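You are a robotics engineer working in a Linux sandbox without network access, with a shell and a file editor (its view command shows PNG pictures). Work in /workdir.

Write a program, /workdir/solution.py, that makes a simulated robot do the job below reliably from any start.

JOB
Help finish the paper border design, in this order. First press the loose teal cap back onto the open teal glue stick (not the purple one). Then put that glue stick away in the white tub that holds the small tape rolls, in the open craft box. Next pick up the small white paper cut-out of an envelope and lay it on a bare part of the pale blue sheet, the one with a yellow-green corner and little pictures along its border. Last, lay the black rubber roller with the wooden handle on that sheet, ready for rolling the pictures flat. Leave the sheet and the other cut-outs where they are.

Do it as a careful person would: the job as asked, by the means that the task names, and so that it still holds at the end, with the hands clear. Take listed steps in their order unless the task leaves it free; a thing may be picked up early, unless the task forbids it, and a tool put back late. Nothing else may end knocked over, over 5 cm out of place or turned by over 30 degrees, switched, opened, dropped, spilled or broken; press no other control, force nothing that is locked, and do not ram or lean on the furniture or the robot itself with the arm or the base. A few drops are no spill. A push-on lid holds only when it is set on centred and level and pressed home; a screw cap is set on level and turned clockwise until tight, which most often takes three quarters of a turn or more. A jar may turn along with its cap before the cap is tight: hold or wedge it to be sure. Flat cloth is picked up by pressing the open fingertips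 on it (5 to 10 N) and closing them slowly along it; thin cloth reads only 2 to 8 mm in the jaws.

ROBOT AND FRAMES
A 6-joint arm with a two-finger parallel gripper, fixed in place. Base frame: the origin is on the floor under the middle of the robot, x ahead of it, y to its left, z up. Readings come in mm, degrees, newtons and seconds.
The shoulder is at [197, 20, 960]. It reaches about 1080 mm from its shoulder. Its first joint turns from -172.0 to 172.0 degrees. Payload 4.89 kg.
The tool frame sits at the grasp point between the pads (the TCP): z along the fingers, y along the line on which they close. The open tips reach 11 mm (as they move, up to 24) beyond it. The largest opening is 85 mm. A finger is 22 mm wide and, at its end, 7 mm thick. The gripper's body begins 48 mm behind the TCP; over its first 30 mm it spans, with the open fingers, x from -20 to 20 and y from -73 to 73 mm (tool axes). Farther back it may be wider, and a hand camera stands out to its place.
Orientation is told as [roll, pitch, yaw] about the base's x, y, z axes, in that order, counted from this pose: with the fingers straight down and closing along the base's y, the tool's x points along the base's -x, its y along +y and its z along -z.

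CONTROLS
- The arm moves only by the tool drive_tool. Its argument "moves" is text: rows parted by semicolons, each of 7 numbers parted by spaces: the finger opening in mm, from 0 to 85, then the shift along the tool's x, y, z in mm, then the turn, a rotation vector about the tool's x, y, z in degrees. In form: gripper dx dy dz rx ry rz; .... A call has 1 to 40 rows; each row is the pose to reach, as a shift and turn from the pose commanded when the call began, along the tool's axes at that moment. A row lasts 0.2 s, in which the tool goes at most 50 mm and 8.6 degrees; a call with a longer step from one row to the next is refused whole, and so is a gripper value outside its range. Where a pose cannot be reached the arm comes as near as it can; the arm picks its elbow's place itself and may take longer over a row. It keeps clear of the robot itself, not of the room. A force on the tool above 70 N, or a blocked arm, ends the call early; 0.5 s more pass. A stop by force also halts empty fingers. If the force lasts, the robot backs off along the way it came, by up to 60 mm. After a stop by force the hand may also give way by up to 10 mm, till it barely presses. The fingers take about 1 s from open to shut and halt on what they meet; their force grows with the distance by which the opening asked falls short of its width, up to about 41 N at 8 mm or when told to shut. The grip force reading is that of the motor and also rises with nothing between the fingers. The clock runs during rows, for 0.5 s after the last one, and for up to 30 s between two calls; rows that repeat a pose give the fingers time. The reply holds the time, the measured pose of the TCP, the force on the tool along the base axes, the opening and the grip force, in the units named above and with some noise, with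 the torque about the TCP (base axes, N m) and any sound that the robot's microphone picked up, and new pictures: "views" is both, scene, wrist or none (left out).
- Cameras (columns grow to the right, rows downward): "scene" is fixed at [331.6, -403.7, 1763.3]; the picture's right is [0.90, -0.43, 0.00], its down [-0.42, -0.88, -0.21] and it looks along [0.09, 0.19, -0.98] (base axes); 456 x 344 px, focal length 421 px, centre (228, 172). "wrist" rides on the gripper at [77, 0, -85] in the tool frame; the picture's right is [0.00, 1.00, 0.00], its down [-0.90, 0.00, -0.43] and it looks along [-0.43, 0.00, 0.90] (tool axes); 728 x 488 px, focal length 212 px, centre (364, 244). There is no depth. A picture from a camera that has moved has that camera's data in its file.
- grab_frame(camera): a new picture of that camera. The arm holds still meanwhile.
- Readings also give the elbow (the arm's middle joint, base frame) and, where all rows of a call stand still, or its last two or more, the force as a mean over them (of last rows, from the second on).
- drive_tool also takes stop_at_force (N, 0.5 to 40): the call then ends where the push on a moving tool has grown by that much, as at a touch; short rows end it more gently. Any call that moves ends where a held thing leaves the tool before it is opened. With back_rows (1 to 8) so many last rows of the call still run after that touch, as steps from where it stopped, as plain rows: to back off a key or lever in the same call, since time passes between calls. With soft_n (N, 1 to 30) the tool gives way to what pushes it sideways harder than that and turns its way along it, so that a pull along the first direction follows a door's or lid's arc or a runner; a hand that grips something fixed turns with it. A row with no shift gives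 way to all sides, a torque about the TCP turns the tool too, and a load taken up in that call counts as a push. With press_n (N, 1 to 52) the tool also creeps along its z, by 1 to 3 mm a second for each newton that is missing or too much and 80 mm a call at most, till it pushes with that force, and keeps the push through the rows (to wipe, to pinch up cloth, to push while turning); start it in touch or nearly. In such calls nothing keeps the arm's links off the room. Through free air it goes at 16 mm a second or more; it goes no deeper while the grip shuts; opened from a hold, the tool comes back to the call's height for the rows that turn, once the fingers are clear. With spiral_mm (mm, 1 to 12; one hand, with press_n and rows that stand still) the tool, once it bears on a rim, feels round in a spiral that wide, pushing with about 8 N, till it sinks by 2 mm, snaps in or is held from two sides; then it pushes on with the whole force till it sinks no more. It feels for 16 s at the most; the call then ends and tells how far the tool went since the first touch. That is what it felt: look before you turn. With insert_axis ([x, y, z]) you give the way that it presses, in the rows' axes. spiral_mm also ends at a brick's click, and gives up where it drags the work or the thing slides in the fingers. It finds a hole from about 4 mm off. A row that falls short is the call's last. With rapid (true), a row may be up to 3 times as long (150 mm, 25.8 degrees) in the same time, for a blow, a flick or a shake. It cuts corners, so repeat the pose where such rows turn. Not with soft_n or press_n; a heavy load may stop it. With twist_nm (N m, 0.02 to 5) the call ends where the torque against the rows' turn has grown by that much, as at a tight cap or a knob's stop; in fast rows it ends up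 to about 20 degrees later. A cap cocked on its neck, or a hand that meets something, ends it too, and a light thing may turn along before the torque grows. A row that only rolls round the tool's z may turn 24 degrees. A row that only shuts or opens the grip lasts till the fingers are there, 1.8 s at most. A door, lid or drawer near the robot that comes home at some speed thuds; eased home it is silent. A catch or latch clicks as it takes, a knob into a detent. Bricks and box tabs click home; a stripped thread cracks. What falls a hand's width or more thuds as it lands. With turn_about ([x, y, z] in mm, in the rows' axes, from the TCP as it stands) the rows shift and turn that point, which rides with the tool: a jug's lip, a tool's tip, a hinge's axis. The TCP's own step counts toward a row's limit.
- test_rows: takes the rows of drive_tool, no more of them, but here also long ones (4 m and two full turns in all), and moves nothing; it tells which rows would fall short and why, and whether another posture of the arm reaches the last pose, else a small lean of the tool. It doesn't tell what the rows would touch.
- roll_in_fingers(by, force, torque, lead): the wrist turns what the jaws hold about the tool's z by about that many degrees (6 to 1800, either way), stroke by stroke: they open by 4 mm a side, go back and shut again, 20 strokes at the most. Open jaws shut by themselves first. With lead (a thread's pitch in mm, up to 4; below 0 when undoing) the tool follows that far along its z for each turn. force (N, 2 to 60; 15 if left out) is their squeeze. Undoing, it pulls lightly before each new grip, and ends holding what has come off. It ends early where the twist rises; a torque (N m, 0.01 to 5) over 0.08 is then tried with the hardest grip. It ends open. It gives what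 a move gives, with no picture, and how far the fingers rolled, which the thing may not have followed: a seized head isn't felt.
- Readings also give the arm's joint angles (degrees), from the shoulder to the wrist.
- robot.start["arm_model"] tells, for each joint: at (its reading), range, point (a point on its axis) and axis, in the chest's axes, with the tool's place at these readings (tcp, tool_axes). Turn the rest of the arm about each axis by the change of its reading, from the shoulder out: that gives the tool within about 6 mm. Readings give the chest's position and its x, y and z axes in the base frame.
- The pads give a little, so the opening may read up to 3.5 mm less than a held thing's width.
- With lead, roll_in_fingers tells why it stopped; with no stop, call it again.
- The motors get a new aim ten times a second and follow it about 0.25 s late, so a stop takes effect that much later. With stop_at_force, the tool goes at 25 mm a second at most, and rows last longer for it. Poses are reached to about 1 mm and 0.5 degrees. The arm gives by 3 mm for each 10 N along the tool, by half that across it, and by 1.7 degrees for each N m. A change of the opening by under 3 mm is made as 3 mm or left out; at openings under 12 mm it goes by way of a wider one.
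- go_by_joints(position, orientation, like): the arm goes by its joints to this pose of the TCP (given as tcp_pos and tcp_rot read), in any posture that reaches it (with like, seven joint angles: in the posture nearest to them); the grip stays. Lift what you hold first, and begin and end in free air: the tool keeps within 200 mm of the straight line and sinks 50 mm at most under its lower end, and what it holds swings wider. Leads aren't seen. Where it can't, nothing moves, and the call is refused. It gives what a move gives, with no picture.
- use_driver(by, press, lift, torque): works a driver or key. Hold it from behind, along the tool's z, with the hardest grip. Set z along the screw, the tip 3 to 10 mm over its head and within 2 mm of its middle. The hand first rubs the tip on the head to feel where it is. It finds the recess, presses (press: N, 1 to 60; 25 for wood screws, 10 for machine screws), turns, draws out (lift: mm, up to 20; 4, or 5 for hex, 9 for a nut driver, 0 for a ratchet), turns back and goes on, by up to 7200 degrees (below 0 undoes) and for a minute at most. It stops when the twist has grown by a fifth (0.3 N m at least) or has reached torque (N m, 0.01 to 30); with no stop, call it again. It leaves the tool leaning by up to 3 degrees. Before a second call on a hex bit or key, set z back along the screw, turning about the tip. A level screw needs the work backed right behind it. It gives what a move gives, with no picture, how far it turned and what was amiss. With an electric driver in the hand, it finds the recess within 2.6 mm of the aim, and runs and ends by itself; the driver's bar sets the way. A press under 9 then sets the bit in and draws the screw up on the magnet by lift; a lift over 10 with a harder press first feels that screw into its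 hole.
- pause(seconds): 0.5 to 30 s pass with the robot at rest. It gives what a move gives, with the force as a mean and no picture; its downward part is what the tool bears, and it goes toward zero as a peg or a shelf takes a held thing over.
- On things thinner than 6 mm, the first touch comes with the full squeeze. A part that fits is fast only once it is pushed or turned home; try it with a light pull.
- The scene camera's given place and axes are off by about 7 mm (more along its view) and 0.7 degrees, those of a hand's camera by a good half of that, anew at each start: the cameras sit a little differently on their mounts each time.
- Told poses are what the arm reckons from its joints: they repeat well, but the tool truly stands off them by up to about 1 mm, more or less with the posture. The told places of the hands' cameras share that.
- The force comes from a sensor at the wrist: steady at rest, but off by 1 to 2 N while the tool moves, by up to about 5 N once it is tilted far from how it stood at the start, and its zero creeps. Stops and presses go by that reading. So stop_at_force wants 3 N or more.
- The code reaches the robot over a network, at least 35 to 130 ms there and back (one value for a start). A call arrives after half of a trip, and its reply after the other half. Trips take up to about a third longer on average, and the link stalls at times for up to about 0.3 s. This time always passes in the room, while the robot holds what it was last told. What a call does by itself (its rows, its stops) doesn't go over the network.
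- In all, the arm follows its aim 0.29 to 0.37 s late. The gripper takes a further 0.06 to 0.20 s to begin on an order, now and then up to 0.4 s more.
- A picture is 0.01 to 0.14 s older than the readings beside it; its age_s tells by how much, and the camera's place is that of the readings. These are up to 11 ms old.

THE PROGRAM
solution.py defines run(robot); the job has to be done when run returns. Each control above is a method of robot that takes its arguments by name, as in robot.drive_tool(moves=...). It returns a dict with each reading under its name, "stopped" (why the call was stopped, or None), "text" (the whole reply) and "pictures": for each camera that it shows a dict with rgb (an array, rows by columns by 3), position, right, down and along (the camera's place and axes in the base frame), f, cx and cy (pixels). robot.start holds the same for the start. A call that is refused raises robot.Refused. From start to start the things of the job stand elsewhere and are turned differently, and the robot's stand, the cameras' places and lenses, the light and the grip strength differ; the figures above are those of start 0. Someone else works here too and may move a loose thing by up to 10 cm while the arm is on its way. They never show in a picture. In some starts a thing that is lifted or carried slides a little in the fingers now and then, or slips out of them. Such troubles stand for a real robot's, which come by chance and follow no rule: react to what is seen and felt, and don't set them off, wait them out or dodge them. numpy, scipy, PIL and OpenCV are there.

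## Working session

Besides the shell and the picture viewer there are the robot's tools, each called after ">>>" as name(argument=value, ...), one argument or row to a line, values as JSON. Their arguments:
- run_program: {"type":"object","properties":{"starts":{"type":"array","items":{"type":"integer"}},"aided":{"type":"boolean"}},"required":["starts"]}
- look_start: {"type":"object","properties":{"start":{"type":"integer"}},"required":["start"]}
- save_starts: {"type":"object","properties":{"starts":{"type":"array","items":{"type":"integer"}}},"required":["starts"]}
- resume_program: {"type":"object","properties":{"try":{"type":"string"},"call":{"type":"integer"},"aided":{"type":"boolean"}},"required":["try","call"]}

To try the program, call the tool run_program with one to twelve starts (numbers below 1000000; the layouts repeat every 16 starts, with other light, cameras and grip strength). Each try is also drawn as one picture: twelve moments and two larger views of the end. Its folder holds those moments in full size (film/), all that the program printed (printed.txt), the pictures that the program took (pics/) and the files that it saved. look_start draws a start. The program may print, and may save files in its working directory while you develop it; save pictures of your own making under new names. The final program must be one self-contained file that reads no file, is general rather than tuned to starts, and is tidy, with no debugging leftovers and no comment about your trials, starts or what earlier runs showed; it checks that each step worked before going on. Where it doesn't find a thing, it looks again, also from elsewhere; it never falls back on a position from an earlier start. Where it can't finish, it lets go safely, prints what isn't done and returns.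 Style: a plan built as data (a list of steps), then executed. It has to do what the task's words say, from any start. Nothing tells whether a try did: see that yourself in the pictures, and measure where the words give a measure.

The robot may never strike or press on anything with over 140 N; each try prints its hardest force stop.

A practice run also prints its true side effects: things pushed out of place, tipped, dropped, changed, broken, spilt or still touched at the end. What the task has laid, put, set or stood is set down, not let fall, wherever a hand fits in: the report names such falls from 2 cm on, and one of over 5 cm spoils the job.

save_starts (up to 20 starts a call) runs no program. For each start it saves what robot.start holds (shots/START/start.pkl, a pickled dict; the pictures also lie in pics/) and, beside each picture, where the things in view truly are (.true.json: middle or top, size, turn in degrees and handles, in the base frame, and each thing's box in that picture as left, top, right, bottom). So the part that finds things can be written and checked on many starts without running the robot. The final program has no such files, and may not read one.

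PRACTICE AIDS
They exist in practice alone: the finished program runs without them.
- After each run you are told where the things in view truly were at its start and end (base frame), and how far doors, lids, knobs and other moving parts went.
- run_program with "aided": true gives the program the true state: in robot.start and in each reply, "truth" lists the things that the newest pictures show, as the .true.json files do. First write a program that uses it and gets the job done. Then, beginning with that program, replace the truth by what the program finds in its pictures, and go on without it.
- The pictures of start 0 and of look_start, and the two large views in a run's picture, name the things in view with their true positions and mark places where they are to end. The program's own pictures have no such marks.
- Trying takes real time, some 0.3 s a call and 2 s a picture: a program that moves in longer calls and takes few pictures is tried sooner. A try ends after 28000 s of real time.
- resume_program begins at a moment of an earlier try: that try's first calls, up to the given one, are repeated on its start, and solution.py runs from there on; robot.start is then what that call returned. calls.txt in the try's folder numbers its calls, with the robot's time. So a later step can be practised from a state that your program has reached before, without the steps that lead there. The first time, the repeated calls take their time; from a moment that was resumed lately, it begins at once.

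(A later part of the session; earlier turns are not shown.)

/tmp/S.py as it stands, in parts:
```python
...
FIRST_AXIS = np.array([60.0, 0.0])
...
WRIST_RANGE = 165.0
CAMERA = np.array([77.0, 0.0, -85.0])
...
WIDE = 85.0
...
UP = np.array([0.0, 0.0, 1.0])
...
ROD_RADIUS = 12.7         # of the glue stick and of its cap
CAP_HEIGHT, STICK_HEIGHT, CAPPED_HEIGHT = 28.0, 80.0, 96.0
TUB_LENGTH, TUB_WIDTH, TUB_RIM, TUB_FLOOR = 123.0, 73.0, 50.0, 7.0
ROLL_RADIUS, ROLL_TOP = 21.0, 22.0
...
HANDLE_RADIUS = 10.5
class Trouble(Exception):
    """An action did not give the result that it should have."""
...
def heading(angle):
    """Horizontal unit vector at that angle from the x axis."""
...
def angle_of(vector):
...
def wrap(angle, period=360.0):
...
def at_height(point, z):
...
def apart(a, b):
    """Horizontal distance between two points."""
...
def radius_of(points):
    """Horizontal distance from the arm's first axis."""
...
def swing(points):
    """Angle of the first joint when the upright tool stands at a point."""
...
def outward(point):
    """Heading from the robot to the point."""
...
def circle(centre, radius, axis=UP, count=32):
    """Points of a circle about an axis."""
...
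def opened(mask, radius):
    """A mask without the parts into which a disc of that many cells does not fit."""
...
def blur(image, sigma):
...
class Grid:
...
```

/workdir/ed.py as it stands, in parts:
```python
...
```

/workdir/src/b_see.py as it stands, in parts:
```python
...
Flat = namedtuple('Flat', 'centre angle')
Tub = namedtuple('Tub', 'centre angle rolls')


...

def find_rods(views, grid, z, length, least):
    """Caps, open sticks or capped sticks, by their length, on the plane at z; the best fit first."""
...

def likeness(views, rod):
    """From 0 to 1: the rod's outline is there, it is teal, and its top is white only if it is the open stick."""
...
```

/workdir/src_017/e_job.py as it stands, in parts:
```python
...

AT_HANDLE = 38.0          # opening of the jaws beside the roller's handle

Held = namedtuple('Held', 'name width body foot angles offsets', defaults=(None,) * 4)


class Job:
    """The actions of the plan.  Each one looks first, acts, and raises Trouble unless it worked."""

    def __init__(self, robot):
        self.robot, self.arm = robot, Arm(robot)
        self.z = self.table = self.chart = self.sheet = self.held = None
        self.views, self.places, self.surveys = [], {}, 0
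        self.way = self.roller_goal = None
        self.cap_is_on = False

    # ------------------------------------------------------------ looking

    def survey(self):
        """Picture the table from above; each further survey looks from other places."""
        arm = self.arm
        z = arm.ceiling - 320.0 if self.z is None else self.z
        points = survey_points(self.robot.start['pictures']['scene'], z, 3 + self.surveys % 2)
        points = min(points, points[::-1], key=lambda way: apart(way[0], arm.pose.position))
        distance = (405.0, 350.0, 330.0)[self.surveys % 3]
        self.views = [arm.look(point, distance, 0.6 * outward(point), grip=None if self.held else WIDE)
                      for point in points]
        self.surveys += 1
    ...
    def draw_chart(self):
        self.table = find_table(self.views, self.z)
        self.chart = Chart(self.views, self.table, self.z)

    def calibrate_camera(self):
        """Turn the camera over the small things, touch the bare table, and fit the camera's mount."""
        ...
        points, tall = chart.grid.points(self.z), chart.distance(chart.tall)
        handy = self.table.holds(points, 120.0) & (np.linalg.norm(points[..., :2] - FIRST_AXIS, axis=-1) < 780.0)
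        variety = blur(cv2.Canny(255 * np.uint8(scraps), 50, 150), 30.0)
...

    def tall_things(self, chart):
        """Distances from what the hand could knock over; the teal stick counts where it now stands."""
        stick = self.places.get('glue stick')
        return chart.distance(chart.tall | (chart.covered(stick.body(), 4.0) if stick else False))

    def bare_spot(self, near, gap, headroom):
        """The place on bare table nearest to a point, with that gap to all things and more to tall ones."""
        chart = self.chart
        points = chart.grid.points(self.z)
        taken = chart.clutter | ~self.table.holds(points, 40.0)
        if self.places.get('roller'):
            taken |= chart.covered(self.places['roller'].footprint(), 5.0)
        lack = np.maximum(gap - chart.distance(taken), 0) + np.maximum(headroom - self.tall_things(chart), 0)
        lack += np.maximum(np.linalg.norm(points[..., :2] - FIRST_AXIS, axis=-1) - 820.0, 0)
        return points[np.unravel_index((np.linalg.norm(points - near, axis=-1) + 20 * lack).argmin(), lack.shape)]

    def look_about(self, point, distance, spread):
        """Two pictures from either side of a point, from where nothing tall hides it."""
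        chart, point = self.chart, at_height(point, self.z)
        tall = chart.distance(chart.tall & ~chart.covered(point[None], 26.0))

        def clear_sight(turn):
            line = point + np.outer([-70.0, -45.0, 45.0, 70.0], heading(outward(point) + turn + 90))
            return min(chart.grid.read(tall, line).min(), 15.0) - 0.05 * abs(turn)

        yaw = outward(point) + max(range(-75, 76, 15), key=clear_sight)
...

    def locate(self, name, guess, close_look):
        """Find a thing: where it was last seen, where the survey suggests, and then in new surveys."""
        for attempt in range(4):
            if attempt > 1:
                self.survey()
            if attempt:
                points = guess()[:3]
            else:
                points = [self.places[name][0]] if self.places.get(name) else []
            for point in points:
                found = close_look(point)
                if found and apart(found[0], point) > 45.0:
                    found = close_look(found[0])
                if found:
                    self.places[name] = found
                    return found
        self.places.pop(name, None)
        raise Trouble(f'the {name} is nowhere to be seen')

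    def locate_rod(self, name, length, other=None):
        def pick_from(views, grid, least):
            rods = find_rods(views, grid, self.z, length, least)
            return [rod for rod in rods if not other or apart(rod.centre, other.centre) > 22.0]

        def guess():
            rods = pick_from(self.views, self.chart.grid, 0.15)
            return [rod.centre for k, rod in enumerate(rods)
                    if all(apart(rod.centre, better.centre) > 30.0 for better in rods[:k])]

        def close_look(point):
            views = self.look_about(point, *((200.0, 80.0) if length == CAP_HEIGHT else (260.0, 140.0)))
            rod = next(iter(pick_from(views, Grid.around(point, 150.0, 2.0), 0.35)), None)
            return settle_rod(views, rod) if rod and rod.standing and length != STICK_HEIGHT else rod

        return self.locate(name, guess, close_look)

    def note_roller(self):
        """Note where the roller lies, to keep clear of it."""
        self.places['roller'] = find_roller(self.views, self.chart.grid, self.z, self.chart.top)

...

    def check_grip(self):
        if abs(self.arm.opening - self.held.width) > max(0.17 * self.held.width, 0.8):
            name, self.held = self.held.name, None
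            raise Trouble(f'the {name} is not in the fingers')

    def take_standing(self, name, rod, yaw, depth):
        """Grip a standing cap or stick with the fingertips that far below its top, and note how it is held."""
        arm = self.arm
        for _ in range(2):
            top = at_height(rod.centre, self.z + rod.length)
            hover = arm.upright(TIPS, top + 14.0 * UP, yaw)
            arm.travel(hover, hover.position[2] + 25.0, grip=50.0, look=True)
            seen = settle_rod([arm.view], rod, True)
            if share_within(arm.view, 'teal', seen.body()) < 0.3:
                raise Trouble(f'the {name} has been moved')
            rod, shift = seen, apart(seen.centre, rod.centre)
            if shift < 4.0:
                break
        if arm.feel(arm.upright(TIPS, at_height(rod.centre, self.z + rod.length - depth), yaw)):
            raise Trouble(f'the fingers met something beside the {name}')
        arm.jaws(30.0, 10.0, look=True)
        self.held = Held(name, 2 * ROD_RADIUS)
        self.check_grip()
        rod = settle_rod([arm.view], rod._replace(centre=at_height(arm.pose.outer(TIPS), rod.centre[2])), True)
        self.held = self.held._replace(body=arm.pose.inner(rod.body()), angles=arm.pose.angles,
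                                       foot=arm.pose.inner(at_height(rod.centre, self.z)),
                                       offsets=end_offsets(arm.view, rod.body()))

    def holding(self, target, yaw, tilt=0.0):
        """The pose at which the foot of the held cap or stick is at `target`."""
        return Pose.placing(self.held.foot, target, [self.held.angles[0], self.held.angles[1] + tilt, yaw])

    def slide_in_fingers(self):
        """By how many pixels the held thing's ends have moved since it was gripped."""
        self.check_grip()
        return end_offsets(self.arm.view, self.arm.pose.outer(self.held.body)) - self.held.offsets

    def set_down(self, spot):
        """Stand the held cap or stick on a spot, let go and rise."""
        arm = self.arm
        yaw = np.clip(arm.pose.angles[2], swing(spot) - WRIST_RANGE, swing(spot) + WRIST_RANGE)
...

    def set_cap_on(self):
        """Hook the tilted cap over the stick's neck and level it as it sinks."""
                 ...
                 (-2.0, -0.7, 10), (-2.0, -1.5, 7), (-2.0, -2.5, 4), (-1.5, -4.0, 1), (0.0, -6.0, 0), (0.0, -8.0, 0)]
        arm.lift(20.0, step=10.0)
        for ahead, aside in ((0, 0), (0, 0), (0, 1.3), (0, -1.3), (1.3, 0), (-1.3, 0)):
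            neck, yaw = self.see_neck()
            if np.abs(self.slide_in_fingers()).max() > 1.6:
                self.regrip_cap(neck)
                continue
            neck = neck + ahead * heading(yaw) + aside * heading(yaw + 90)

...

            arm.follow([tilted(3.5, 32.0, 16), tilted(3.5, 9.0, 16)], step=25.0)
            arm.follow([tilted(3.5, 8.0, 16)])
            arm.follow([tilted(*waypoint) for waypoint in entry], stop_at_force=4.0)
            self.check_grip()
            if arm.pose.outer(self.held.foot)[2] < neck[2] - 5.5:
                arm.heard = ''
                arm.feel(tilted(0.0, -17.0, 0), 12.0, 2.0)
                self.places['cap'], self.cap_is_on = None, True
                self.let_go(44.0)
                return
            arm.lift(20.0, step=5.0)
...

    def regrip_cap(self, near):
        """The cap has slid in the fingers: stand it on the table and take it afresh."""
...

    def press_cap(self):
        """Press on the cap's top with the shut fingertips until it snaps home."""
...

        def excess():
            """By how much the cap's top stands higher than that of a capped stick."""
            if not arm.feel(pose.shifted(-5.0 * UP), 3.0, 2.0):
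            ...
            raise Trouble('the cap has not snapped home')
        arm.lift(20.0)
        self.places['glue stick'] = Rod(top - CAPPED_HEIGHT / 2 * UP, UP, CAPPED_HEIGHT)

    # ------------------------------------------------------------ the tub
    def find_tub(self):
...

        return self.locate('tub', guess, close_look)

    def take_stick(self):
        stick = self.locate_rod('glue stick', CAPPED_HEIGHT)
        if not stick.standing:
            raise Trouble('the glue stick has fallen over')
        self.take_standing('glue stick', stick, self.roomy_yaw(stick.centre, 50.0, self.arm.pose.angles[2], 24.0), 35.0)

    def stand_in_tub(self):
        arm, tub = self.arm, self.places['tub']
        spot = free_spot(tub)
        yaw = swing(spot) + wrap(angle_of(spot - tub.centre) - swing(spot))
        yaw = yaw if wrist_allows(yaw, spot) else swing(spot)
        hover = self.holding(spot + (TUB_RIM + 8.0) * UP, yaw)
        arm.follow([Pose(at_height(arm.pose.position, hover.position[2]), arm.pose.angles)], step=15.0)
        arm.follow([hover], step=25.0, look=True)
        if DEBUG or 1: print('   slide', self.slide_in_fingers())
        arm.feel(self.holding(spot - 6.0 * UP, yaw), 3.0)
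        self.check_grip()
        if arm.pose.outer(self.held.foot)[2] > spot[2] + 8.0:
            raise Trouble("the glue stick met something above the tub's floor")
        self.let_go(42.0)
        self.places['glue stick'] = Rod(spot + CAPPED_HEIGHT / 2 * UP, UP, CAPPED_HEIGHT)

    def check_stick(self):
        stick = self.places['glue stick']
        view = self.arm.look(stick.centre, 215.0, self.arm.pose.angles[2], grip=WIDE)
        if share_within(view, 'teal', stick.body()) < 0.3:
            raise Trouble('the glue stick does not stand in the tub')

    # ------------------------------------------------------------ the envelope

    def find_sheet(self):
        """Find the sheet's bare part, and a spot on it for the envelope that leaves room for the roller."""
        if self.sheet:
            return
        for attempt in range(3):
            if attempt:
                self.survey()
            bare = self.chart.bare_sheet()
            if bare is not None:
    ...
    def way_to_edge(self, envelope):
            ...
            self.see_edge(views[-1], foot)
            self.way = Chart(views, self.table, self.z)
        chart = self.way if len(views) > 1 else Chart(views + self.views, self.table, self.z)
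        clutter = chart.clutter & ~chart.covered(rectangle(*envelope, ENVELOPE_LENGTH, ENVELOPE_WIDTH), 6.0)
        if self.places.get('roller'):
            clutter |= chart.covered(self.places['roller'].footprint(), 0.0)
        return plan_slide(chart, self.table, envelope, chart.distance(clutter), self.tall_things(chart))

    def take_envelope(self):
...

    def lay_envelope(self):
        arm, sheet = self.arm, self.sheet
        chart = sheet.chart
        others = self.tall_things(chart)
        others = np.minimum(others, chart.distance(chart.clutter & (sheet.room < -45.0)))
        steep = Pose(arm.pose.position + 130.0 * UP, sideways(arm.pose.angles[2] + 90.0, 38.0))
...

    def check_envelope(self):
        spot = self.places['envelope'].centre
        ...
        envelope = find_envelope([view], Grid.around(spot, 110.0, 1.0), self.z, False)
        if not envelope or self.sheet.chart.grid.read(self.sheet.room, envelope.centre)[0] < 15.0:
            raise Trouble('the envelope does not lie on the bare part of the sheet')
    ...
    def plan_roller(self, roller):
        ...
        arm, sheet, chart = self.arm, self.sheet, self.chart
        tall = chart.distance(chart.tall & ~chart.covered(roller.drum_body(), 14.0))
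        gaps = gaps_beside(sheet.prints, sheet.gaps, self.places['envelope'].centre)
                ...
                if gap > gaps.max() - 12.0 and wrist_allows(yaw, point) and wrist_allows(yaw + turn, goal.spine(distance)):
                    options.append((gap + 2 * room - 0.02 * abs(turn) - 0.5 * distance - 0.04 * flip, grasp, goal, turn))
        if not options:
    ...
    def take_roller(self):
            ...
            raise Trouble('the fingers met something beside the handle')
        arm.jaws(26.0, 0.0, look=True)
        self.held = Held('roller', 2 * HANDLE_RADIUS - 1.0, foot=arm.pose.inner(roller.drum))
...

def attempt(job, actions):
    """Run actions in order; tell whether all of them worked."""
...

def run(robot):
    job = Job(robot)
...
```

View /workdir/v/a.png

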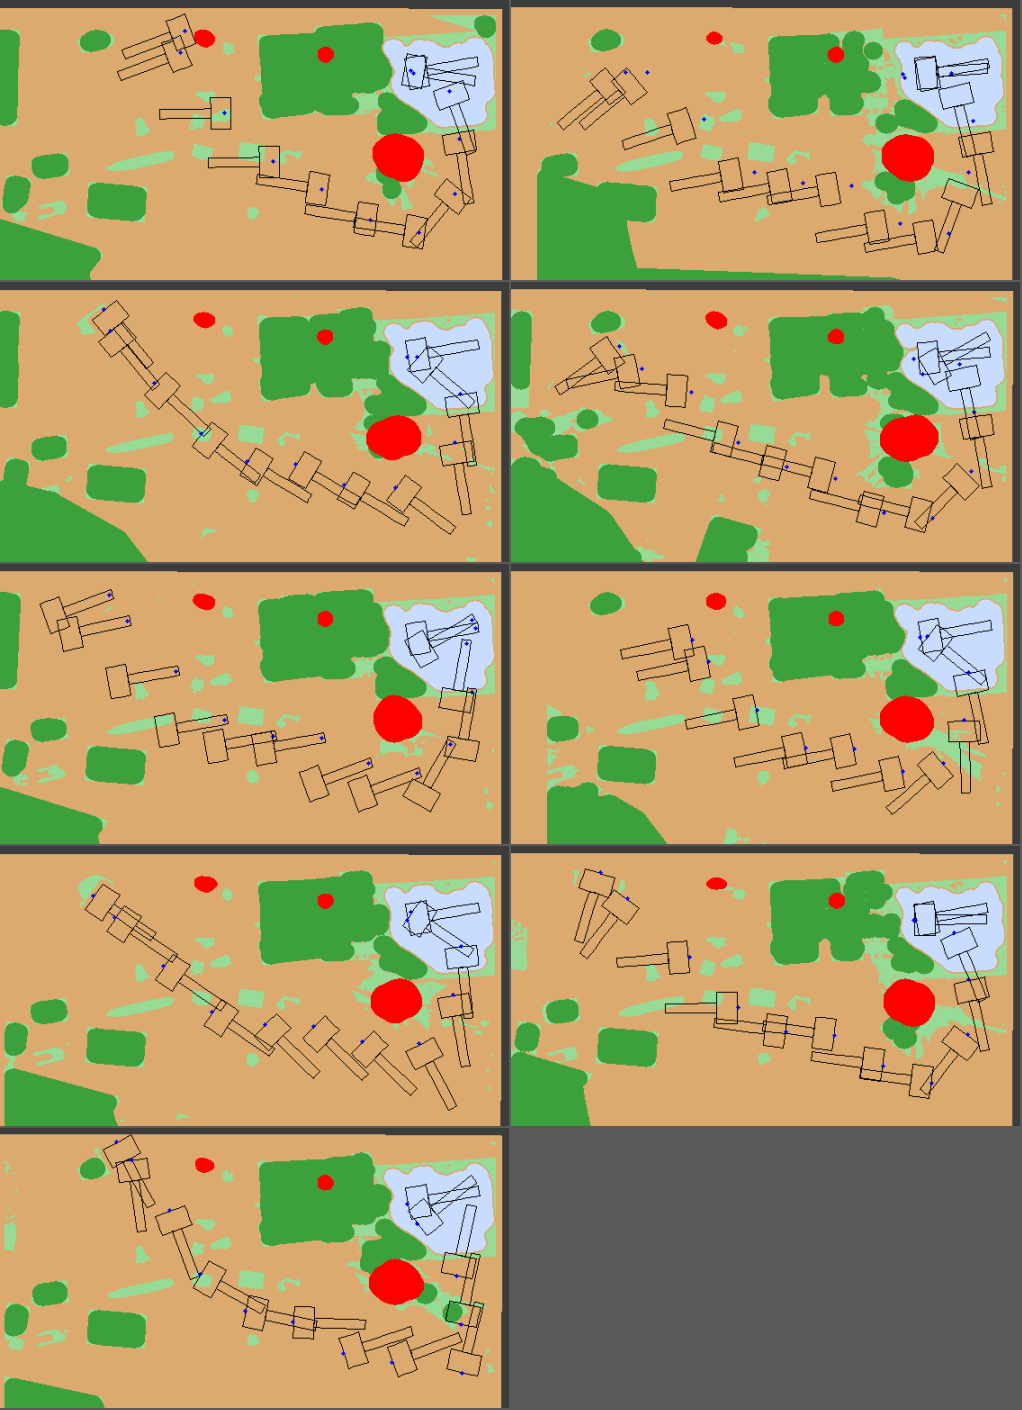

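```bash
cd /workdir; python3 - <<'E'
from ed import *
f='e_job.py'
between(f,'AT_HANDLE = 38.0','    # ------------------------------------------------------------ looking','''AT_HANDLE = 38.0          # opening of the jaws beside the roller's handle
AT_ROD = 44.0             # and beside the cap or the glue stick

# What the fingers hold: its outline and a point of it in the tool frame, the hand's angles at which it
# is level, and how its ends lay in the picture when it was gripped.
Held = namedtuple('Held', 'name width body point angles offsets', defaults=(None,) * 4)


class Sheet(namedtuple('Sheet', 'chart room spot rollers prints gaps')):
    """The sheet's bare part, the envelope's spot on it, and the ways in which the roller fits on it."""

    def room_at(self, points):
        return self.chart.grid.read(self.room, points)


class Job:
    """The actions of the plan.  Each one looks first, acts, and raises Trouble unless it worked."""

    def __init__(self, robot):
        self.robot, self.arm = robot, Arm(robot)
        self.z = self.table = self.chart = self.sheet = self.held = self.roller_goal = None
        self.views, self.surveys = [], 0
        self.places, self.falls = {}, {}    # by name: things as last seen, and where they left the fingers
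        self.cap_is_on = False

''')
sub(f,'''        self.chart = Chart(self.views, self.table, self.z)

''','''        chart = self.chart = Chart(self.views, self.table, self.z)
        towers = chart.distance(chart.towers)
        self.arm.crowded = lambda pose: hand_room(chart, towers, [pose]) < 10.0

''')
sub(f,"(np.linalg.norm(points[..., :2] - FIRST_AXIS, axis=-1) < 780.0)","(radius_of(points) < 780.0)")
between(f,'    def tall_things(self, chart):','    def look_about','''    def tall_things(self, chart):
        """The cells of what could be knocked over; the teal stick counts where it now stands."""
        stick = self.places.get('glue stick')
        return chart.tall | (chart.covered(stick.body(), 4.0) if stick and stick.standing else False)

    def ground(self):
        """What lies and stands on the table now, but for the thing in the fingers."""
        chart, roller = self.chart, self.places.get('roller')
        under = chart.covered(roller.footprint(), 10.0) if roller else np.zeros(chart.grid.shape, bool)
        clutter = chart.clutter & ~under
        if self.sheet:
            clutter &= self.sheet.room_at(chart.grid.points(self.z)) < -4.0
        if self.held and self.held.name == 'roller':
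            under[:] = False
        return Ground(chart, clutter | under, opened(clutter, 10) | under, self.tall_things(chart))

    def bare_spot(self, near, gap, headroom):
        """The place on bare table nearest to a point, with that gap to all things and more to the large ones."""
        ground, points = self.ground(), self.chart.grid.points(self.z)
        lacks = (gap - ground.scraps, headroom - ground.tall, headroom - 40.0 - ground.bulky,
                 90.0 - self.table.inside(points), radius_of(points) - 800.0)
        cost = np.linalg.norm((points - near)[..., :2], axis=-1) + 20.0 * np.maximum(lacks, 0.0).sum(0)
        return points[np.unravel_index(cost.argmin(), cost.shape)]

''')
between(f,'    def locate(self, name, guess, close_look):','    def note_roller','''    def locate(self, name, guess, close_look):
        """Find a thing: where it fell or was last seen, where the survey suggests, and then in new surveys."""
        last = self.falls.get(name, self.places[name][0] if self.places.get(name) else None)
        for attempt in range(4):
            if attempt > 1:
                self.survey()
            if attempt == 1 and name in self.falls:
                continue
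            for point in guess()[:3] if attempt else [] if last is None else [last]:
                found = close_look(point)
                if found and apart(found[0], point) > 45.0:
                    found = close_look(found[0])
                if found:
                    self.places[name] = found
                    return found
        self.places.pop(name, None)
        raise Trouble(f'the {name} is nowhere to be seen')

    def locate_rod(self, name, length, other=None):
        def pick_from(views, grid, least, rises):
            rods = find_rods(views, grid, self.z, length, least, rises)
            return [rod for rod in rods if not other or apart(rod.centre, other.centre) > 22.0]

        def guess():
            rods = pick_from(self.views, self.chart.grid, 0.15, rises[::2])
            return [rod.centre for k, rod in enumerate(rods)
                    if all(apart(rod.centre, better.centre) > 30.0 for better in rods[:k])]

        def close_look(point):
            views = self.look_about(point, *((200.0, 80.0) if length == CAP_HEIGHT else (260.0, 140.0)))
            rod = next(iter(pick_from(views, Grid.around(point, 170.0, 2.0), 0.35, rises)), None)
            if rod and rod.standing and length != STICK_HEIGHT:
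                rod = settle_rod(views, rod)
            return rod and turned_right_way(views, rod)

        rises = (0.0, 14.0, 35.0) if name in self.falls else (0.0,)
        return self.locate(name, guess, close_look)

''')
between(f,'    def check_grip(self):','    def set_cap_on(self):','''    def check_grip(self):
        held = self.held
        if abs(self.arm.opening - held.width) > max(0.2 * held.width, 0.8):
            self.held, self.falls[held.name] = None, at_height(self.arm.pose.outer(TIPS), self.z)
            raise Trouble(f'the {held.name} is not in the fingers')

    def grip_rod(self, name):
        self.arm.jaws(30.0, 10.0, look=True)
        self.held = Held(name, 2 * ROD_RADIUS)
        self.check_grip()
        self.places.pop(name, None)

    def take_standing(self, name, rod, depth):
        """Grip a standing cap or stick with the fingertips that far below its top, and note how it is held."""
        arm, half = self.arm, rod.length / 2 * UP
        yaw = self.roomy_yaw(rod.centre, 50.0, outward(rod.centre), 22.0)
        for _ in range(2):
            hover = arm.upright(TIPS, rod.centre + half + 14.0 * UP, yaw)
            arm.travel(hover, max(hover.position[2] + 25.0, self.z + 135.0), grip=50.0, look=True)
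            seen = settle_rod([arm.view], rod, True)
            if share_within(arm.view, 'teal', seen.body()) < 0.3:
                raise Trouble(f'the {name} has been moved')
            rod, shift = seen, apart(seen.centre, rod.centre)
            if shift < 4.0:
                break
        if arm.feel(arm.upright(TIPS, rod.centre + half - depth * UP, yaw)):
            raise Trouble(f'the fingers met something beside the {name}')
        self.grip_rod(name)
        rod = settle_rod([arm.view], rod._replace(centre=at_height(arm.pose.outer(TIPS), rod.centre[2])), True)
        self.held = self.held._replace(body=arm.pose.inner(rod.body()), point=arm.pose.inner(rod.centre - half),
                                       angles=arm.pose.angles, offsets=end_offsets(arm.view, rod.body()))

    def take_fallen(self, name, rod, grasp, angles):
        """Grip a fallen cap or stick across its middle; `angles` are the hand's when it is to be set down."""
        arm = self.arm
        arm.travel(grasp.shifted(-45.0 * grasp.axes[:, 2]), self.z + 150.0, grip=AT_ROD - 4.0)
        arm.feel(grasp, 3.0, 4.0)
        if np.linalg.norm(arm.pose.position - grasp.position) > 7.0:
            raise Trouble(f'the fingers met something beside the {name}')
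        self.grip_rod(name)
        self.held = self.held._replace(body=grasp.inner(rod.body()), point=grasp.inner(rod.centre), angles=angles)

    def take_lying(self, name, rod):
        """Grip a lying or leaning cap or stick from above."""
        yaw = swing(rod.centre) + wrap(angle_of(rod.axis) - swing(rod.centre), 180.0)
        grasp = self.arm.upright(TIPS - 10.0 * UP, rod.centre, yaw)
        slope = np.degrees(np.arcsin(rod.axis[2])) * np.sign(rod.axis @ heading(yaw))
        self.take_fallen(name, rod, grasp, grasp.angles + [0.0, slope, 0.0])

    def holding(self, target, yaw, tilt=0.0):
        """The pose at which the noted point of the held thing is at `target`."""
        return Pose.placing(self.held.point, target, [self.held.angles[0], self.held.angles[1] + tilt, yaw])

    def resting(self, spot, yaw):
        """The pose at which the held thing rests on a spot."""
        pose = self.holding(spot, np.clip(yaw, swing(spot) - WRIST_RANGE, swing(spot) + WRIST_RANGE))
        return pose.shifted((spot[2] - pose.outer(self.held.body)[:, 2].min()) * UP)

    def carry(self, goal, **options):
        """Lift the held thing and bring it low over the table until it is above its place at the pose `goal`."""
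        arm = self.arm
        way = [arm.raised(pose, 0.0) for pose in self.ground().route(arm.pose, goal, self.held.body)]
        arm.follow(arm.between(way[:1], 15.0, 8.0) + way[1:], **options)
        self.check_grip()

    def lower(self, goal):
        """Lower the held thing until it touches; give how far above the pose `goal` that was."""
        self.arm.feel(goal.shifted(-7.0 * UP), 3.0)
        self.check_grip()
        return self.arm.pose.position[2] - goal.position[2]

    def let_go(self, opening):
        arm = self.arm
        arm.jaws(self.held.width + 4.0, opening)
        self.falls.pop(self.held.name, None)
        self.held = None
        arm.follow([arm.raised(arm.pose.shifted(-45.0 * arm.pose.axes[:, 2]), 0.0)], step=15.0)

    def set_down(self, spot):
        """Put the held thing on a spot of the table, to be found and taken there afresh."""
        name, goal = self.held.name, self.resting(spot, self.arm.pose.angles[2])
        self.carry(goal)
        self.lower(goal)
        self.let_go(AT_ROD)
        self.falls[name] = spot

    def tip_over(self, name, rod):
        """Give a fallen cap or stick a quarter turn toward standing the right way up, where there is room."""
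        arm, spot = self.arm, self.bare_spot(rod.centre, 0.0, 170.0)
        if apart(spot, rod.centre) > 30.0 or rod.centre[2] - self.z > rod.length / 2 + 4.0:
            if rod.standing:
                self.take_standing(name, rod, 17.0)
            else:
                self.take_lying(name, rod)
            return self.set_down(self.bare_spot(rod.centre, 40.0, 190.0))
        lower_end = outward(spot) if rod.standing else angle_of(-rod.axis)
        end_height = ROD_RADIUS if rod.standing else rod.length / 2
        grip = TIPS - 4.0 * UP
        for before, after, yaw in ((-35.0, 55.0, lower_end), (55.0, -35.0, lower_end + 180.0)):
            yaw = swing(spot) + wrap(yaw - swing(spot))
            grasp = Pose.placing(grip, rod.centre, [0.0, before, yaw])
            turn = [Pose.placing(grip, at_height(rod.centre, self.z + rod.length / 2 + 20.0), [0.0, pitch, yaw])
                    for pitch in np.linspace(before, after, 13)]
            goal = Pose.placing(grip, at_height(rod.centre, self.z + end_height), turn[-1].angles)
            if arm.can_follow(arm.route(grasp, self.z + 150.0) + turn + [goal]):
                break
        else:
            self.take_lying(name, rod)
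            return self.set_down(self.bare_spot(0.8 * rod.centre, 40.0, 190.0))
        self.take_fallen(name, rod, grasp, grasp.angles)
        arm.follow(turn, step=12.0)
        self.lower(goal)
        self.let_go(AT_ROD)
        self.falls[name] = at_height(rod.centre, self.z)
        self.clear_hand()

    def find_upright(self, name, length, other=None):
        """Find the cap or the open stick, and stand it the right way up if it has fallen."""
        for _ in range(6):
            rod = self.locate_rod(name, length, other)
            if rod.axis[2] > 0.7:
                return rod
            self.tip_over(name, rod)
        raise Trouble(f'the {name} does not come to stand')

    # ------------------------------------------------------------ the cap

    def find_open_stick(self):
        stick = self.places.get('glue stick')
        if stick and not self.cap_is_on and 'cap' in self.falls and apart(self.falls['cap'], stick.centre) < 40.0:
            top = circle(at_height(stick.centre, self.z + CAPPED_HEIGHT + 4.0), 5.0)[None]
            views = self.look_about(stick.centre, 260.0, 140.0)
            self.cap_is_on = min(view.sample(view.teal, top).mean() for view in views) > 0.5
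        if not self.cap_is_on:
            self.find_upright('glue stick', STICK_HEIGHT)

    def take_cap(self):
        if not self.cap_is_on:
            self.take_standing('cap', self.find_upright('cap', CAP_HEIGHT, self.places['glue stick']), 19.0)

    def see_neck(self):
        """Bring the cap beside the open stick; give the middle of its top, seen from above, and the hand's yaw."""
        arm = self.arm
        for _ in range(4):
            stick = self.places['glue stick']
            neck = at_height(stick.centre, self.z + STICK_HEIGHT)
            yaw = self.roomy_yaw(neck, 50.0, self.table.edge.angle - 180.0 * np.sign(self.table.edge.angle), 24.0)
            pose = arm.upright(CAMERA + 152.0 * UP, neck, yaw)
            if apart(pose.position, arm.pose.position) > 90.0:
                self.carry(pose)
            arm.travel(pose, pose.position[2], step=25.0, look=True)
            self.check_grip()
            found = centre_of_neck(arm.view, neck)
            if found is None:
                raise Trouble('the glue stick has been moved')
            self.places['glue stick'] = stick._replace(centre=at_height(found, stick.centre[2]))
            if apart(found, neck) < 5.0:
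                return found, yaw
        raise Trouble("the glue stick's top cannot be made out")

    def cap_has_slid(self):
        """Whether the last picture shows the cap's ends elsewhere than when it was gripped."""
        offsets = end_offsets(self.arm.view, self.arm.pose.outer(self.held.body))
        return np.abs(offsets - self.held.offsets).max() > 1.6

''')
sub(f,'''        arm.lift(20.0, step=10.0)
        for ahead, aside in ((0, 0), (0, 0), (0, 1.3), (0, -1.3), (1.3, 0), (-1.3, 0)):
            neck, yaw = self.see_neck()
            if np.abs(self.slide_in_fingers()).max() > 1.6:
                self.regrip_cap(neck)
                continue
''','''        for ahead, aside in ((0, 0), (0, 0), (0, 1.3), (0, -1.3), (1.3, 0), (-1.3, 0)):
            neck, yaw = self.see_neck()
            if self.cap_has_slid():
                raise Trouble('the cap has slid in the fingers')
''')
sub(f,'''            arm.follow([tilted(3.5, 32.0, 16), tilted(3.5, 9.0, 16)], step=25.0)
            arm.follow([tilted(3.5, 8.0, 16)])
''','''            arm.follow([tilted(3.5, 32.0, 16), tilted(3.5, 9.0, 16)], step=25.0)
            arm.follow([tilted(3.5, 8.0, 16)])
''')
sub(f,'if arm.pose.outer(self.held.foot)[2] < neck[2] - 5.5:','if arm.pose.outer(self.held.point)[2] < neck[2] - 5.5:')
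sub(f,'''                self.places['cap'], self.cap_is_on = None, True
                self.let_go(44.0)
                return''','''                self.cap_is_on = True
                return self.let_go(AT_ROD)''')
between(f,'    def regrip_cap(self, near):','    def press_cap','')
sub(f,'''                self.cap_is_on = False
                raise Trouble('the cap is not on the stick')''','''                self.cap_is_on, self.falls['cap'] = False, top
                raise Trouble('the cap is not on the stick')''')
sub(f,'''        excess()
        for force''','''        if excess() > 8.5:
            cap, self.cap_is_on = Rod(arm.pose.outer(TIPS) - CAP_HEIGHT / 2 * UP, UP, CAP_HEIGHT), False
            arm.lift(20.0, step=10.0)
            self.take_standing('cap', cap, 17.0)
            raise Trouble('the cap sits askew on the neck')
        for force''')
sub(f,'''        arm.lift(20.0)
        self.places['glue stick'] = Rod(top''','''        arm.lift(20.0)
        self.falls.clear()
        self.places['glue stick'] = Rod(top''')
sub(f,'''        return self.locate('tub', guess, close_look)
''','''        if 'tub' not in self.places:
            self.locate('tub', guess, close_look)
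''')
between(f,'    def take_stick(self):','    # ------------------------------------------------------------ the envelope','''    def take_stick(self):
        """Take the capped stick, unless it has come to lie in the tub where the fingers do not fit."""
        stick = self.locate_rod('glue stick', CAPPED_HEIGHT)
        try:
            if stick.standing:
                self.take_standing('glue stick', stick, 35.0)
            else:
                self.take_lying('glue stick', stick)
        except Trouble:
            if not self.places['tub'].holds(stick.centre):
                raise
            self.clear_hand()

    def put_in_tub(self):
        """Stand the stick on the tub's floor beside the rolls or, if it was taken lying, lay it along the tub."""
        if not self.held:
            return
        tub, standing = self.places['tub'], self.held.offsets is not None
        spot = free_spot(tub) if standing else tub.centre
        yaw = angle_of(spot - tub.centre) if standing else tub.angle
        goal = self.resting(spot, self.arm.pose.angles[2] + wrap(yaw - self.arm.pose.angles[2], 180.0))
        self.carry(goal, step=25.0)
        if self.lower(goal) > (8.0 if standing else ROLL_TOP + 2.0):
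            del self.places['tub']
            raise Trouble("the glue stick met something above the tub's floor")
        centre = self.arm.pose.outer(self.held.body).mean(0)
        self.let_go(AT_ROD - 2.0)
        self.places['glue stick'] = Rod(centre, UP if standing else heading(tub.angle), CAPPED_HEIGHT)

    def check_stick(self):
        stick = self.places['glue stick']
        view = self.arm.look(stick.centre, 215.0, self.arm.pose.angles[2], grip=WIDE)
        if share_within(view, 'teal', stick.body()) < 0.3:
            self.falls['glue stick'] = stick.centre
            if not self.places['tub'].holds(self.locate_rod('glue stick', CAPPED_HEIGHT).centre):
                raise Trouble('the glue stick is not in the tub')

''')
sub(f,'''            self.way = Chart(views, self.table, self.z)
        chart = self.way if len(views) > 1 else Chart(views + self.views, self.table, self.z)
''','''        chart = Chart(views if len(views) > 1 else views + self.views, self.table, self.z)
''')
sub(f,'chart.distance(clutter), self.tall_things(chart))','chart.distance(clutter),\n                          self.chart.grid.read(self.ground().tall, chart.grid.points(self.z)))')
sub(f,'''        others = self.tall_things(chart)
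        others = np.minimum(others, chart.distance(chart.clutter & (sheet.room < -45.0)))''','''        others = chart.distance(self.tall_things(chart) | chart.clutter & (sheet.room < -45.0))''')
sub(f,"self.sheet.chart.grid.read(self.sheet.room, envelope.centre)[0] < 15.0","self.sheet.room_at(envelope.centre)[0] < 15.0")
sub(f,"tall = chart.distance(chart.tall & ~chart.covered(roller.drum_body(), 14.0))","tall = chart.distance(self.tall_things(chart))")
sub(f,'''                    options.append((gap + 2 * room - 0.02 * abs(turn) - 0.5 * distance - 0.04 * flip, grasp, goal, turn))''','''                    effort = 0.02 * abs(turn) + 0.03 * apart(goal.drum, roller.drum) + 0.5 * distance + 0.04 * flip
                    options.append((gap + 2 * room - effort, grasp, goal, turn))''')
between(f,"        arm.jaws(26.0, 0.0, look=True)","def attempt(job",'''        arm.jaws(26.0, 0.0)
        self.held = Held('roller', 2 * HANDLE_RADIUS - 1.0, arm.pose.inner(roller.footprint()),
                         arm.pose.inner(roller.drum), arm.pose.angles)
        self.check_grip()
        self.roller_goal = goal, self.holding(goal.drum, arm.pose.angles[2] + turn)

    def lay_roller(self):
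        goal, pose = self.roller_goal
        self.carry(pose)
        self.arm.feel(pose.shifted(-0.5 * UP), 16.0, 4.0)
        self.check_grip()
        self.let_go(AT_HANDLE)
        self.places['roller'] = goal

    def check_roller(self):
        goal = self.places['roller']
        view = self.arm.look(at_height(goal.spine(55.0), self.z), 300.0, self.arm.pose.angles[2], grip=WIDE)
        roller = find_roller([view], Grid.around(goal.drum, 120.0, 2.0), self.z)
        if not roller or self.sheet.room_at(roller.footprint()).min() < -25.0:
            raise Trouble('the roller does not lie on the sheet')
        self.places['roller'] = roller

    # ------------------------------------------------------------ after trouble, and at the end

    def put_down(self):
        """Set down what the fingers still hold, on the nearest bare table."""
        arm = self.arm
        if self.held:
            self.check_grip()
            here = arm.pose.outer(TIPS)
            if self.held.name == 'envelope':
                return self.release_envelope(self.bare_spot(here, 35.0, 170.0))
            if self.held.body is not None:
                if here[2] > self.z + 70.0:
                    arm.lift(max(self.z + 125.0 - here[2], 10.0), step=10.0)
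                self.set_down(self.bare_spot(here, 60.0 if self.held.name == 'roller' else 30.0, 95.0))

    def clear_hand(self):
        """Open the fingers and rise clear of everything, with the fingers down."""
        arm = self.arm
        if arm.grip < 30.0:
            arm.jaws(max(arm.opening + 12.0, 30.0))
        self.held = None
        if arm.pose.outer(TIPS)[2] < self.z + 60.0 and np.abs(arm.pose.angles[:2]).max() > 30.0:
            arm.follow([arm.pose.shifted(-35.0 * (arm.pose.axes[:, 2] + 0.18 * UP))], step=10.0)
        high = arm.raised(arm.pose, arm.ceiling)
        arm.follow([high, arm.raised(Pose(high.position, high.angles * [0, 0, 1]), arm.ceiling)], step=30.0)


Step = namedtuple('Step', 'goal tries actions')

PLAN = [
    Step('look over the table', 2, [Job.survey, Job.calibrate_camera, Job.note_roller]),
    Step('press the cap onto the teal glue stick', 10,
         [Job.find_open_stick, Job.take_cap, Job.set_cap_on, Job.press_cap]),
    Step('put the glue stick in the tape tub', 8, [Job.find_tub, Job.take_stick, Job.put_in_tub, Job.check_stick]),
    Step('lay the envelope on the sheet', 4,
         [Job.find_sheet, Job.slide_envelope, Job.take_envelope, Job.lay_envelope, Job.check_envelope]),
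    Step('lay the roller on the sheet', 10, [Job.take_roller, Job.lay_roller, Job.check_roller]),
]


''')
between(f,'def run(robot):',None,'''def back_off(job):
    """Set down what is held and take the hand clear, in spite of further trouble."""
    for action in (Job.put_down, Job.clear_hand):
        any(attempt(job, [action]) for _ in range(3))


def run(robot):
    job = Job(robot)
    for number, step in enumerate(PLAN):
        for _ in range(step.tries):
            if attempt(job, step.actions):
                print(f'Done: {step.goal}.')
                break
            back_off(job)
        else:
            print('Not done: ' + '; '.join(later.goal for later in PLAN[number:]) + '.')
            return
    back_off(job)
''')
between(f,'    def lay_envelope(self):','    def check_envelope','''    def release_envelope(self, spot):
        """Bring the envelope's far end down onto a spot, open the fingers and draw them out from under it."""
        arm, chart = self.arm, self.sheet.chart
        others = chart.distance(self.tall_things(chart) | chart.clutter & (self.sheet.room < -45.0))
        steep = Pose(at_height(arm.pose.position, self.z + 165.0), sideways(arm.pose.angles[2] + 90.0, 38.0))

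        def release(direction):
            return Pose.placing(TIPS, spot - 16.0 * heading(direction) + 13.5 * UP, sideways(direction, 38.0))

        def merit(direction):
            poses = [release(direction), release(direction).shifted(-40.0 * heading(direction))]
            return min(hand_room(chart, others, poses), 70.0) - 0.1 * abs(direction - steep.angles[2] - 90.0)

        for direction in sorted(outward(spot) + np.arange(-75.0, 76.0, 15.0), key=merit, reverse=True):
            pose = release(direction)
            way = [steep, Pose(at_height(pose.position, steep.position[2]), pose.angles), pose.shifted(18.0 * UP)]
            if arm.can_follow(way + [pose, pose.shifted(-40.0 * heading(direction))]):
                break
        else:
            raise Trouble('the arm cannot bring the envelope there')
        arm.follow(way, step=35.0)
        self.check_grip()
        arm.feel(pose, 3.0, 4.0)
        arm.jaws(12.0, 12.0)
        self.held, self.places['envelope'] = None, Flat(spot, direction)
        self.falls.pop('envelope', None)
        arm.follow([arm.pose.shifted(-38.0 * heading(direction))], step=6.0)
        high = arm.raised(arm.pose, self.z + 170.0)
        arm.follow([high, Pose(high.position, high.angles * [0, 0, 1])])

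    def lay_envelope(self):
        self.release_envelope(self.sheet.spot)

''')
sub('b_see.py',"Tub = namedtuple('Tub', 'centre angle rolls')\n",'''

class Tub(namedtuple('Tub', 'centre angle rolls')):
    """`centre` is the middle of its floor; `rolls` are the middles of the tape rolls."""

    def holds(self, point):
        along, across = np.abs(np.array([heading(self.angle), heading(self.angle + 90)]) @ (point - self.centre))
        return along < TUB_LENGTH / 2 - 8.0 and across < TUB_WIDTH / 2 - 8.0
''')
between('b_see.py','def find_rods(','def likeness','''def find_rods(views, grid, z, length, least, rises=(0.0,)):
    """Caps, open sticks or capped sticks, by their length; the best fit first.

    They are sought on the plane at z and, free to lean, at about each of the other `rises` above it.
    """
    found = []
    for rise, standing in itertools.product(rises, (True, False)):
        level = z + rise + (length / 2 if standing else ROD_RADIUS)

        def rod(values):
            x, y, angle, up, slope = np.append(values, np.zeros(5 - len(values)))
            axis = UP if standing else np.cos(np.radians(slope)) * heading(angle) + np.sin(np.radians(slope)) * UP
            return Rod(np.array([x, y, level + up]), axis, length)

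        likely = blur(mean_layer(views, 'teal', grid.points(level)), 7.0 / grid.step)
        for cell in peaks(likely, 30.0 / grid.step, 0.06, 3 if rise else 6):
            place = grid.place(cell)
            near = showing(views, at_height(place, level))

            def score(values, reach):
                return np.tanh(steps_across(near, 'tint', rod(values).body(), reach) / 0.15).mean()

            if standing:
                starts = Grid.around(place, 12.0, 6.0).points(0.0).reshape(-1, 3)[:, :2]
            else:
                starts = [[*(place + shift * length * heading(angle)[:2]), angle]
                          for angle in range(0, 180, 15) for shift in (-0.3, -0.15, 0.0, 0.15, 0.3)]
            start = max(starts, key=lambda values: score(values, 4.0))
            if rise:
                start = np.append(start, np.zeros((4 if standing else 5) - len(start)))
            best = rod(climb(score, start, [4.0, 4.0, 8.0, 6.0, 8.0][:len(start)], (4.0, 1.5)))
            if near and (not rise or best.body()[:, 2].min() > z + 2.0 or best.axis[2] % 1.0 > 0.1):
                found.append((likeness(near, best) * (1.0 if standing else 0.9) * (0.9 if rise else 1.0), best))
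    if DEBUG: print([(round(float(f),2),r.centre.round().tolist(),r.axis.round(2).tolist()) for f,r in sorted(found,key=lambda e:-e[0])[:4]])
    return [rod for fit, rod in sorted(found, key=lambda entry: -entry[0]) if fit > least]


def turned_right_way(views, rod):
    """The rod with its axis pointing to the end that belongs on top."""
    return rod


''')
E
cat > dev_flip.py <<'E'
DEBUG=False
def TR(arm,name,near=None):
    t=arm.reply.get('truth') or []; t=t['things'] if isinstance(t,dict) else t
    t=[x for x in t if x['name']==name]
    if near is not None: t.sort(key=lambda x:np.linalg.norm(np.array(x['centre'])-near))
    return t[0] if t else None
def DEV_RUN(robot):
    job=Job(robot); arm=job.arm
    attempt(job,PLAN[0].actions); z=job.z
    cap=job.locate_rod('cap',CAP_HEIGHT)
    mouth=-UP
    for k in range(8):
        # tip over: upright counts as 'upside down' to get it lying
        cap=cap._replace(axis=-UP if cap.standing else cap.axis*np.sign(cap.axis@heading(outward(cap.centre)+180)))
        try: job.tip_over('cap',cap)
        except Trouble as e: print(e); back_off(job)
        cap=job.locate_rod('cap',CAP_HEIGHT)
        t=TR(arm,'glue stick cap',cap.centre); print(k,cap.centre.round(1),cap.axis.round(2),t['centre'],t['yaw'],t['tilt'],round(arm.reply['clock']))
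E
python3 build.py dev_flip.py
```

```text
1999 lines
```

>>> run_program(
  starts=[1],
  aided=true,
)

```text
start 1: the program ran to its end; ended at 251 s after 100 calls; force stops 0; side effects: box was pushed out of place; picture: runs/021_start1/film.png
truly, at the start (base frame, mm): glue stick middle [435.0, -405.0, 796.0], turned -90.0 degrees; tape tub middle [433.0, -147.0, 777.0], turned -86.0 degrees; envelope cut-out middle [665.0, -354.0, 750.0], its own corners [[652.0, -327.0, 750.0], [645.0, -378.0, 751.0], [678.0, -383.0, 751.0], [685.0, -331.0, 750.0]], 100% lying open; border sheet middle [513.0, 56.0, 750.0], its own corners [[396.0, 188.0, 750.0], [414.0, -91.0, 750.0], [630.0, -76.0, 750.0], [612.0, 202.0, 750.0]], 100% lying open; rubber roller middle [423.0, -564.0, 762.0], turned 111.0 degrees; glue stick cap middle [412.0, -455.0, 832.0], turned -90.0 degrees; glue stick paste middle [435.0, -405.0, 797.0], slid to -0.0 (shut 0.0, open 48.0); glue stick middle [412.0, -455.0, 796.0], turned -90.0 degrees; box lid middle [498.0, -278.0, 769.0], turned to 188.0 degrees (shut 0.0, open 188.0); roller drum middle [399.0, -502.0, 766.0], turned to 2.9 degrees (shut 0.0, open 360.0); paper tape roll middle [425.0, -157.0, 765.0], turned -90.0 degrees; eraser middle [512.0, -165.0, 763.0], turned -82.0 degrees; cap cut-out middle [541.0, -456.0, 750.0], its own corners [[532.0, -439.0, 750.0], [534.0, -479.0, 751.0], [554.0, -452.0, 750.0], [548.0, -441.0, 750.0]], 100% lying open; button tub middle [501.0, -143.0, 777.0], turned -86.0 degrees; compartment box middle [488.0, -143.0, 770.0], turned -86.0 degrees; paper tape roll middle [441.0, -109.0, 765.0], turned -90.0 degrees
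truly, at the end (base frame, mm): glue stick middle [435.0, -405.0, 796.0], turned -90.0 degrees; tape tub middle [484.0, -159.0, 777.0], turned -78.0 degrees; envelope cut-out middle [665.0, -354.0, 750.0], its own corners [[652.0, -327.0, 750.0], [645.0, -378.0, 751.0], [678.0, -383.0, 751.0], [685.0, -331.0, 750.0]], 100% lying open; border sheet middle [516.0, 52.0, 750.0], its own corners [[397.0, 182.0, 750.0], [420.0, -96.0, 750.0], [636.0, -78.0, 750.0], [612.0, 200.0, 750.0]], 100% lying open; rubber roller middle [423.0, -564.0, 762.0], turned 111.0 degrees; glue stick cap middle [736.0, -262.0, 764.0], turned -90.0 degrees; lamp cut-out middle [674.0, -274.0, 750.0], its own corners [[664.0, -247.0, 750.0], [661.0, -279.0, 750.0], [692.0, -286.0, 750.0], [679.0, -250.0, 750.0]], 100% lying open; camera cut-out middle [666.0, -465.0, 750.0], its own corners [[658.0, -443.0, 750.0], [649.0, -480.0, 751.0], [671.0, -486.0, 751.0], [680.0, -449.0, 750.0]], 100% lying open; shoe cut-out middle [585.0, -421.0, 750.0], its own corners [[570.0, -408.0, 750.0], [587.0, -445.0, 751.0], [597.0, -411.0, 750.0], [589.0, -399.0, 750.0]], 100% lying open; clock cut-out middle [599.0, -477.0, 750.0], its own corners [[588.0, -460.0, 750.0], [581.0, -481.0, 751.0], [609.0, -492.0, 751.0], [615.0, -467.0, 750.0]], 100% lying open; box lid middle [567.0, -278.0, 769.0], turned to 188.0 degrees (shut 0.0, open 188.0); paper burnisher middle [685.0, -600.0, 753.0], turned -78.0 degrees; eraser middle [565.0, -164.0, 763.0], turned -74.0 degrees; plant cut-out middle [611.0, -600.0, 750.0], its own corners [[590.0, -601.0, 750.0], [594.0, -612.0, 750.0], [627.0, -608.0, 751.0], [619.0, -583.0, 750.0]], 100% lying open; lined note slip middle [775.0, -655.0, 750.0], its own corners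 [[743.0, -588.0, 750.0], [732.0, -715.0, 750.0], [807.0, -722.0, 750.0], [818.0, -595.0, 750.0]], 100% lying open; pencil middle [676.0, -61.0, 840.0], turned -100.0 degrees
truly, parts that move: glue stick paste slides from 0 (shut) to 48 (open) mm: -0 at the start, -0 to -0 on the way, -0 at the end; box lid turns from 0 (shut) to 188 (open) degrees: 188 at the start, 188 to 188 on the way, 188 at the end; roller drum turns from 0 (shut) to 360 (open) degrees: 2.9 at the start, 2.9 to 2.9 on the way, 2.9 at the end; glue stick wheel turns from 0 (shut) to 2880 (open) degrees: -0 at the start, -0 to -0 on the way, -0 at the end; glue stick wheel turns from 0 (shut) to 2880 (open) degrees: -0 at the start, -0 to -0 on the way, -0 at the end; glue stick wheel turns from 0 (shut) to 2880 (open) degrees: -0 at the start, -0 to -0 on the way, -0 at the end; binder clip jaw turns from 0 (shut) to 35 (open) degrees: -0 at the start, -0 to -0 on the way, -0 at the end
0 [ 737.2 -269.5  762.8] [0. 0. 1.] [737.0, -270.0, 764.0] -90.0 0 82
1 [ 736.3 -260.9  762.8] [0. 0. 1.] [736.0, -262.0, 764.0] -90.0 0 103
a move ended early: stopped in row 10: the arm was blocked (forearm on something outside); the commanded pose is now the measured one
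2 [ 736.2 -260.7  762.8] [0. 0. 1.] [736.0, -262.0, 764.0] -90.0 0 131
a move ended early: stopped in row 13: the arm was blocked (forearm on something outside); the commanded pose is now the measured one
3 [ 736.3 -260.8  762.8] [0. 0. 1.] [736.0, -262.0, 764.0] -90.0 0 161
4 [ 737.3 -262.   762.8] [0. 0. 1.] [737.0, -263.0, 764.0] -90.0 0 182
a move ended early: stopped in row 7: the arm was blocked (forearm on something outside); the commanded pose is now the measured one
5 [ 737.3 -262.2  762.8] [0. 0. 1.] [737.0, -263.0, 764.0] -90.0 0 209
6 [ 737.5 -262.1  762.8] [0. 0. 1.] [737.0, -263.0, 764.0] -90.0 0 230
7 [ 736.6 -261.4  762.8] [0. 0. 1.] [736.0, -262.0, 764.0] -90.0 0 251
```

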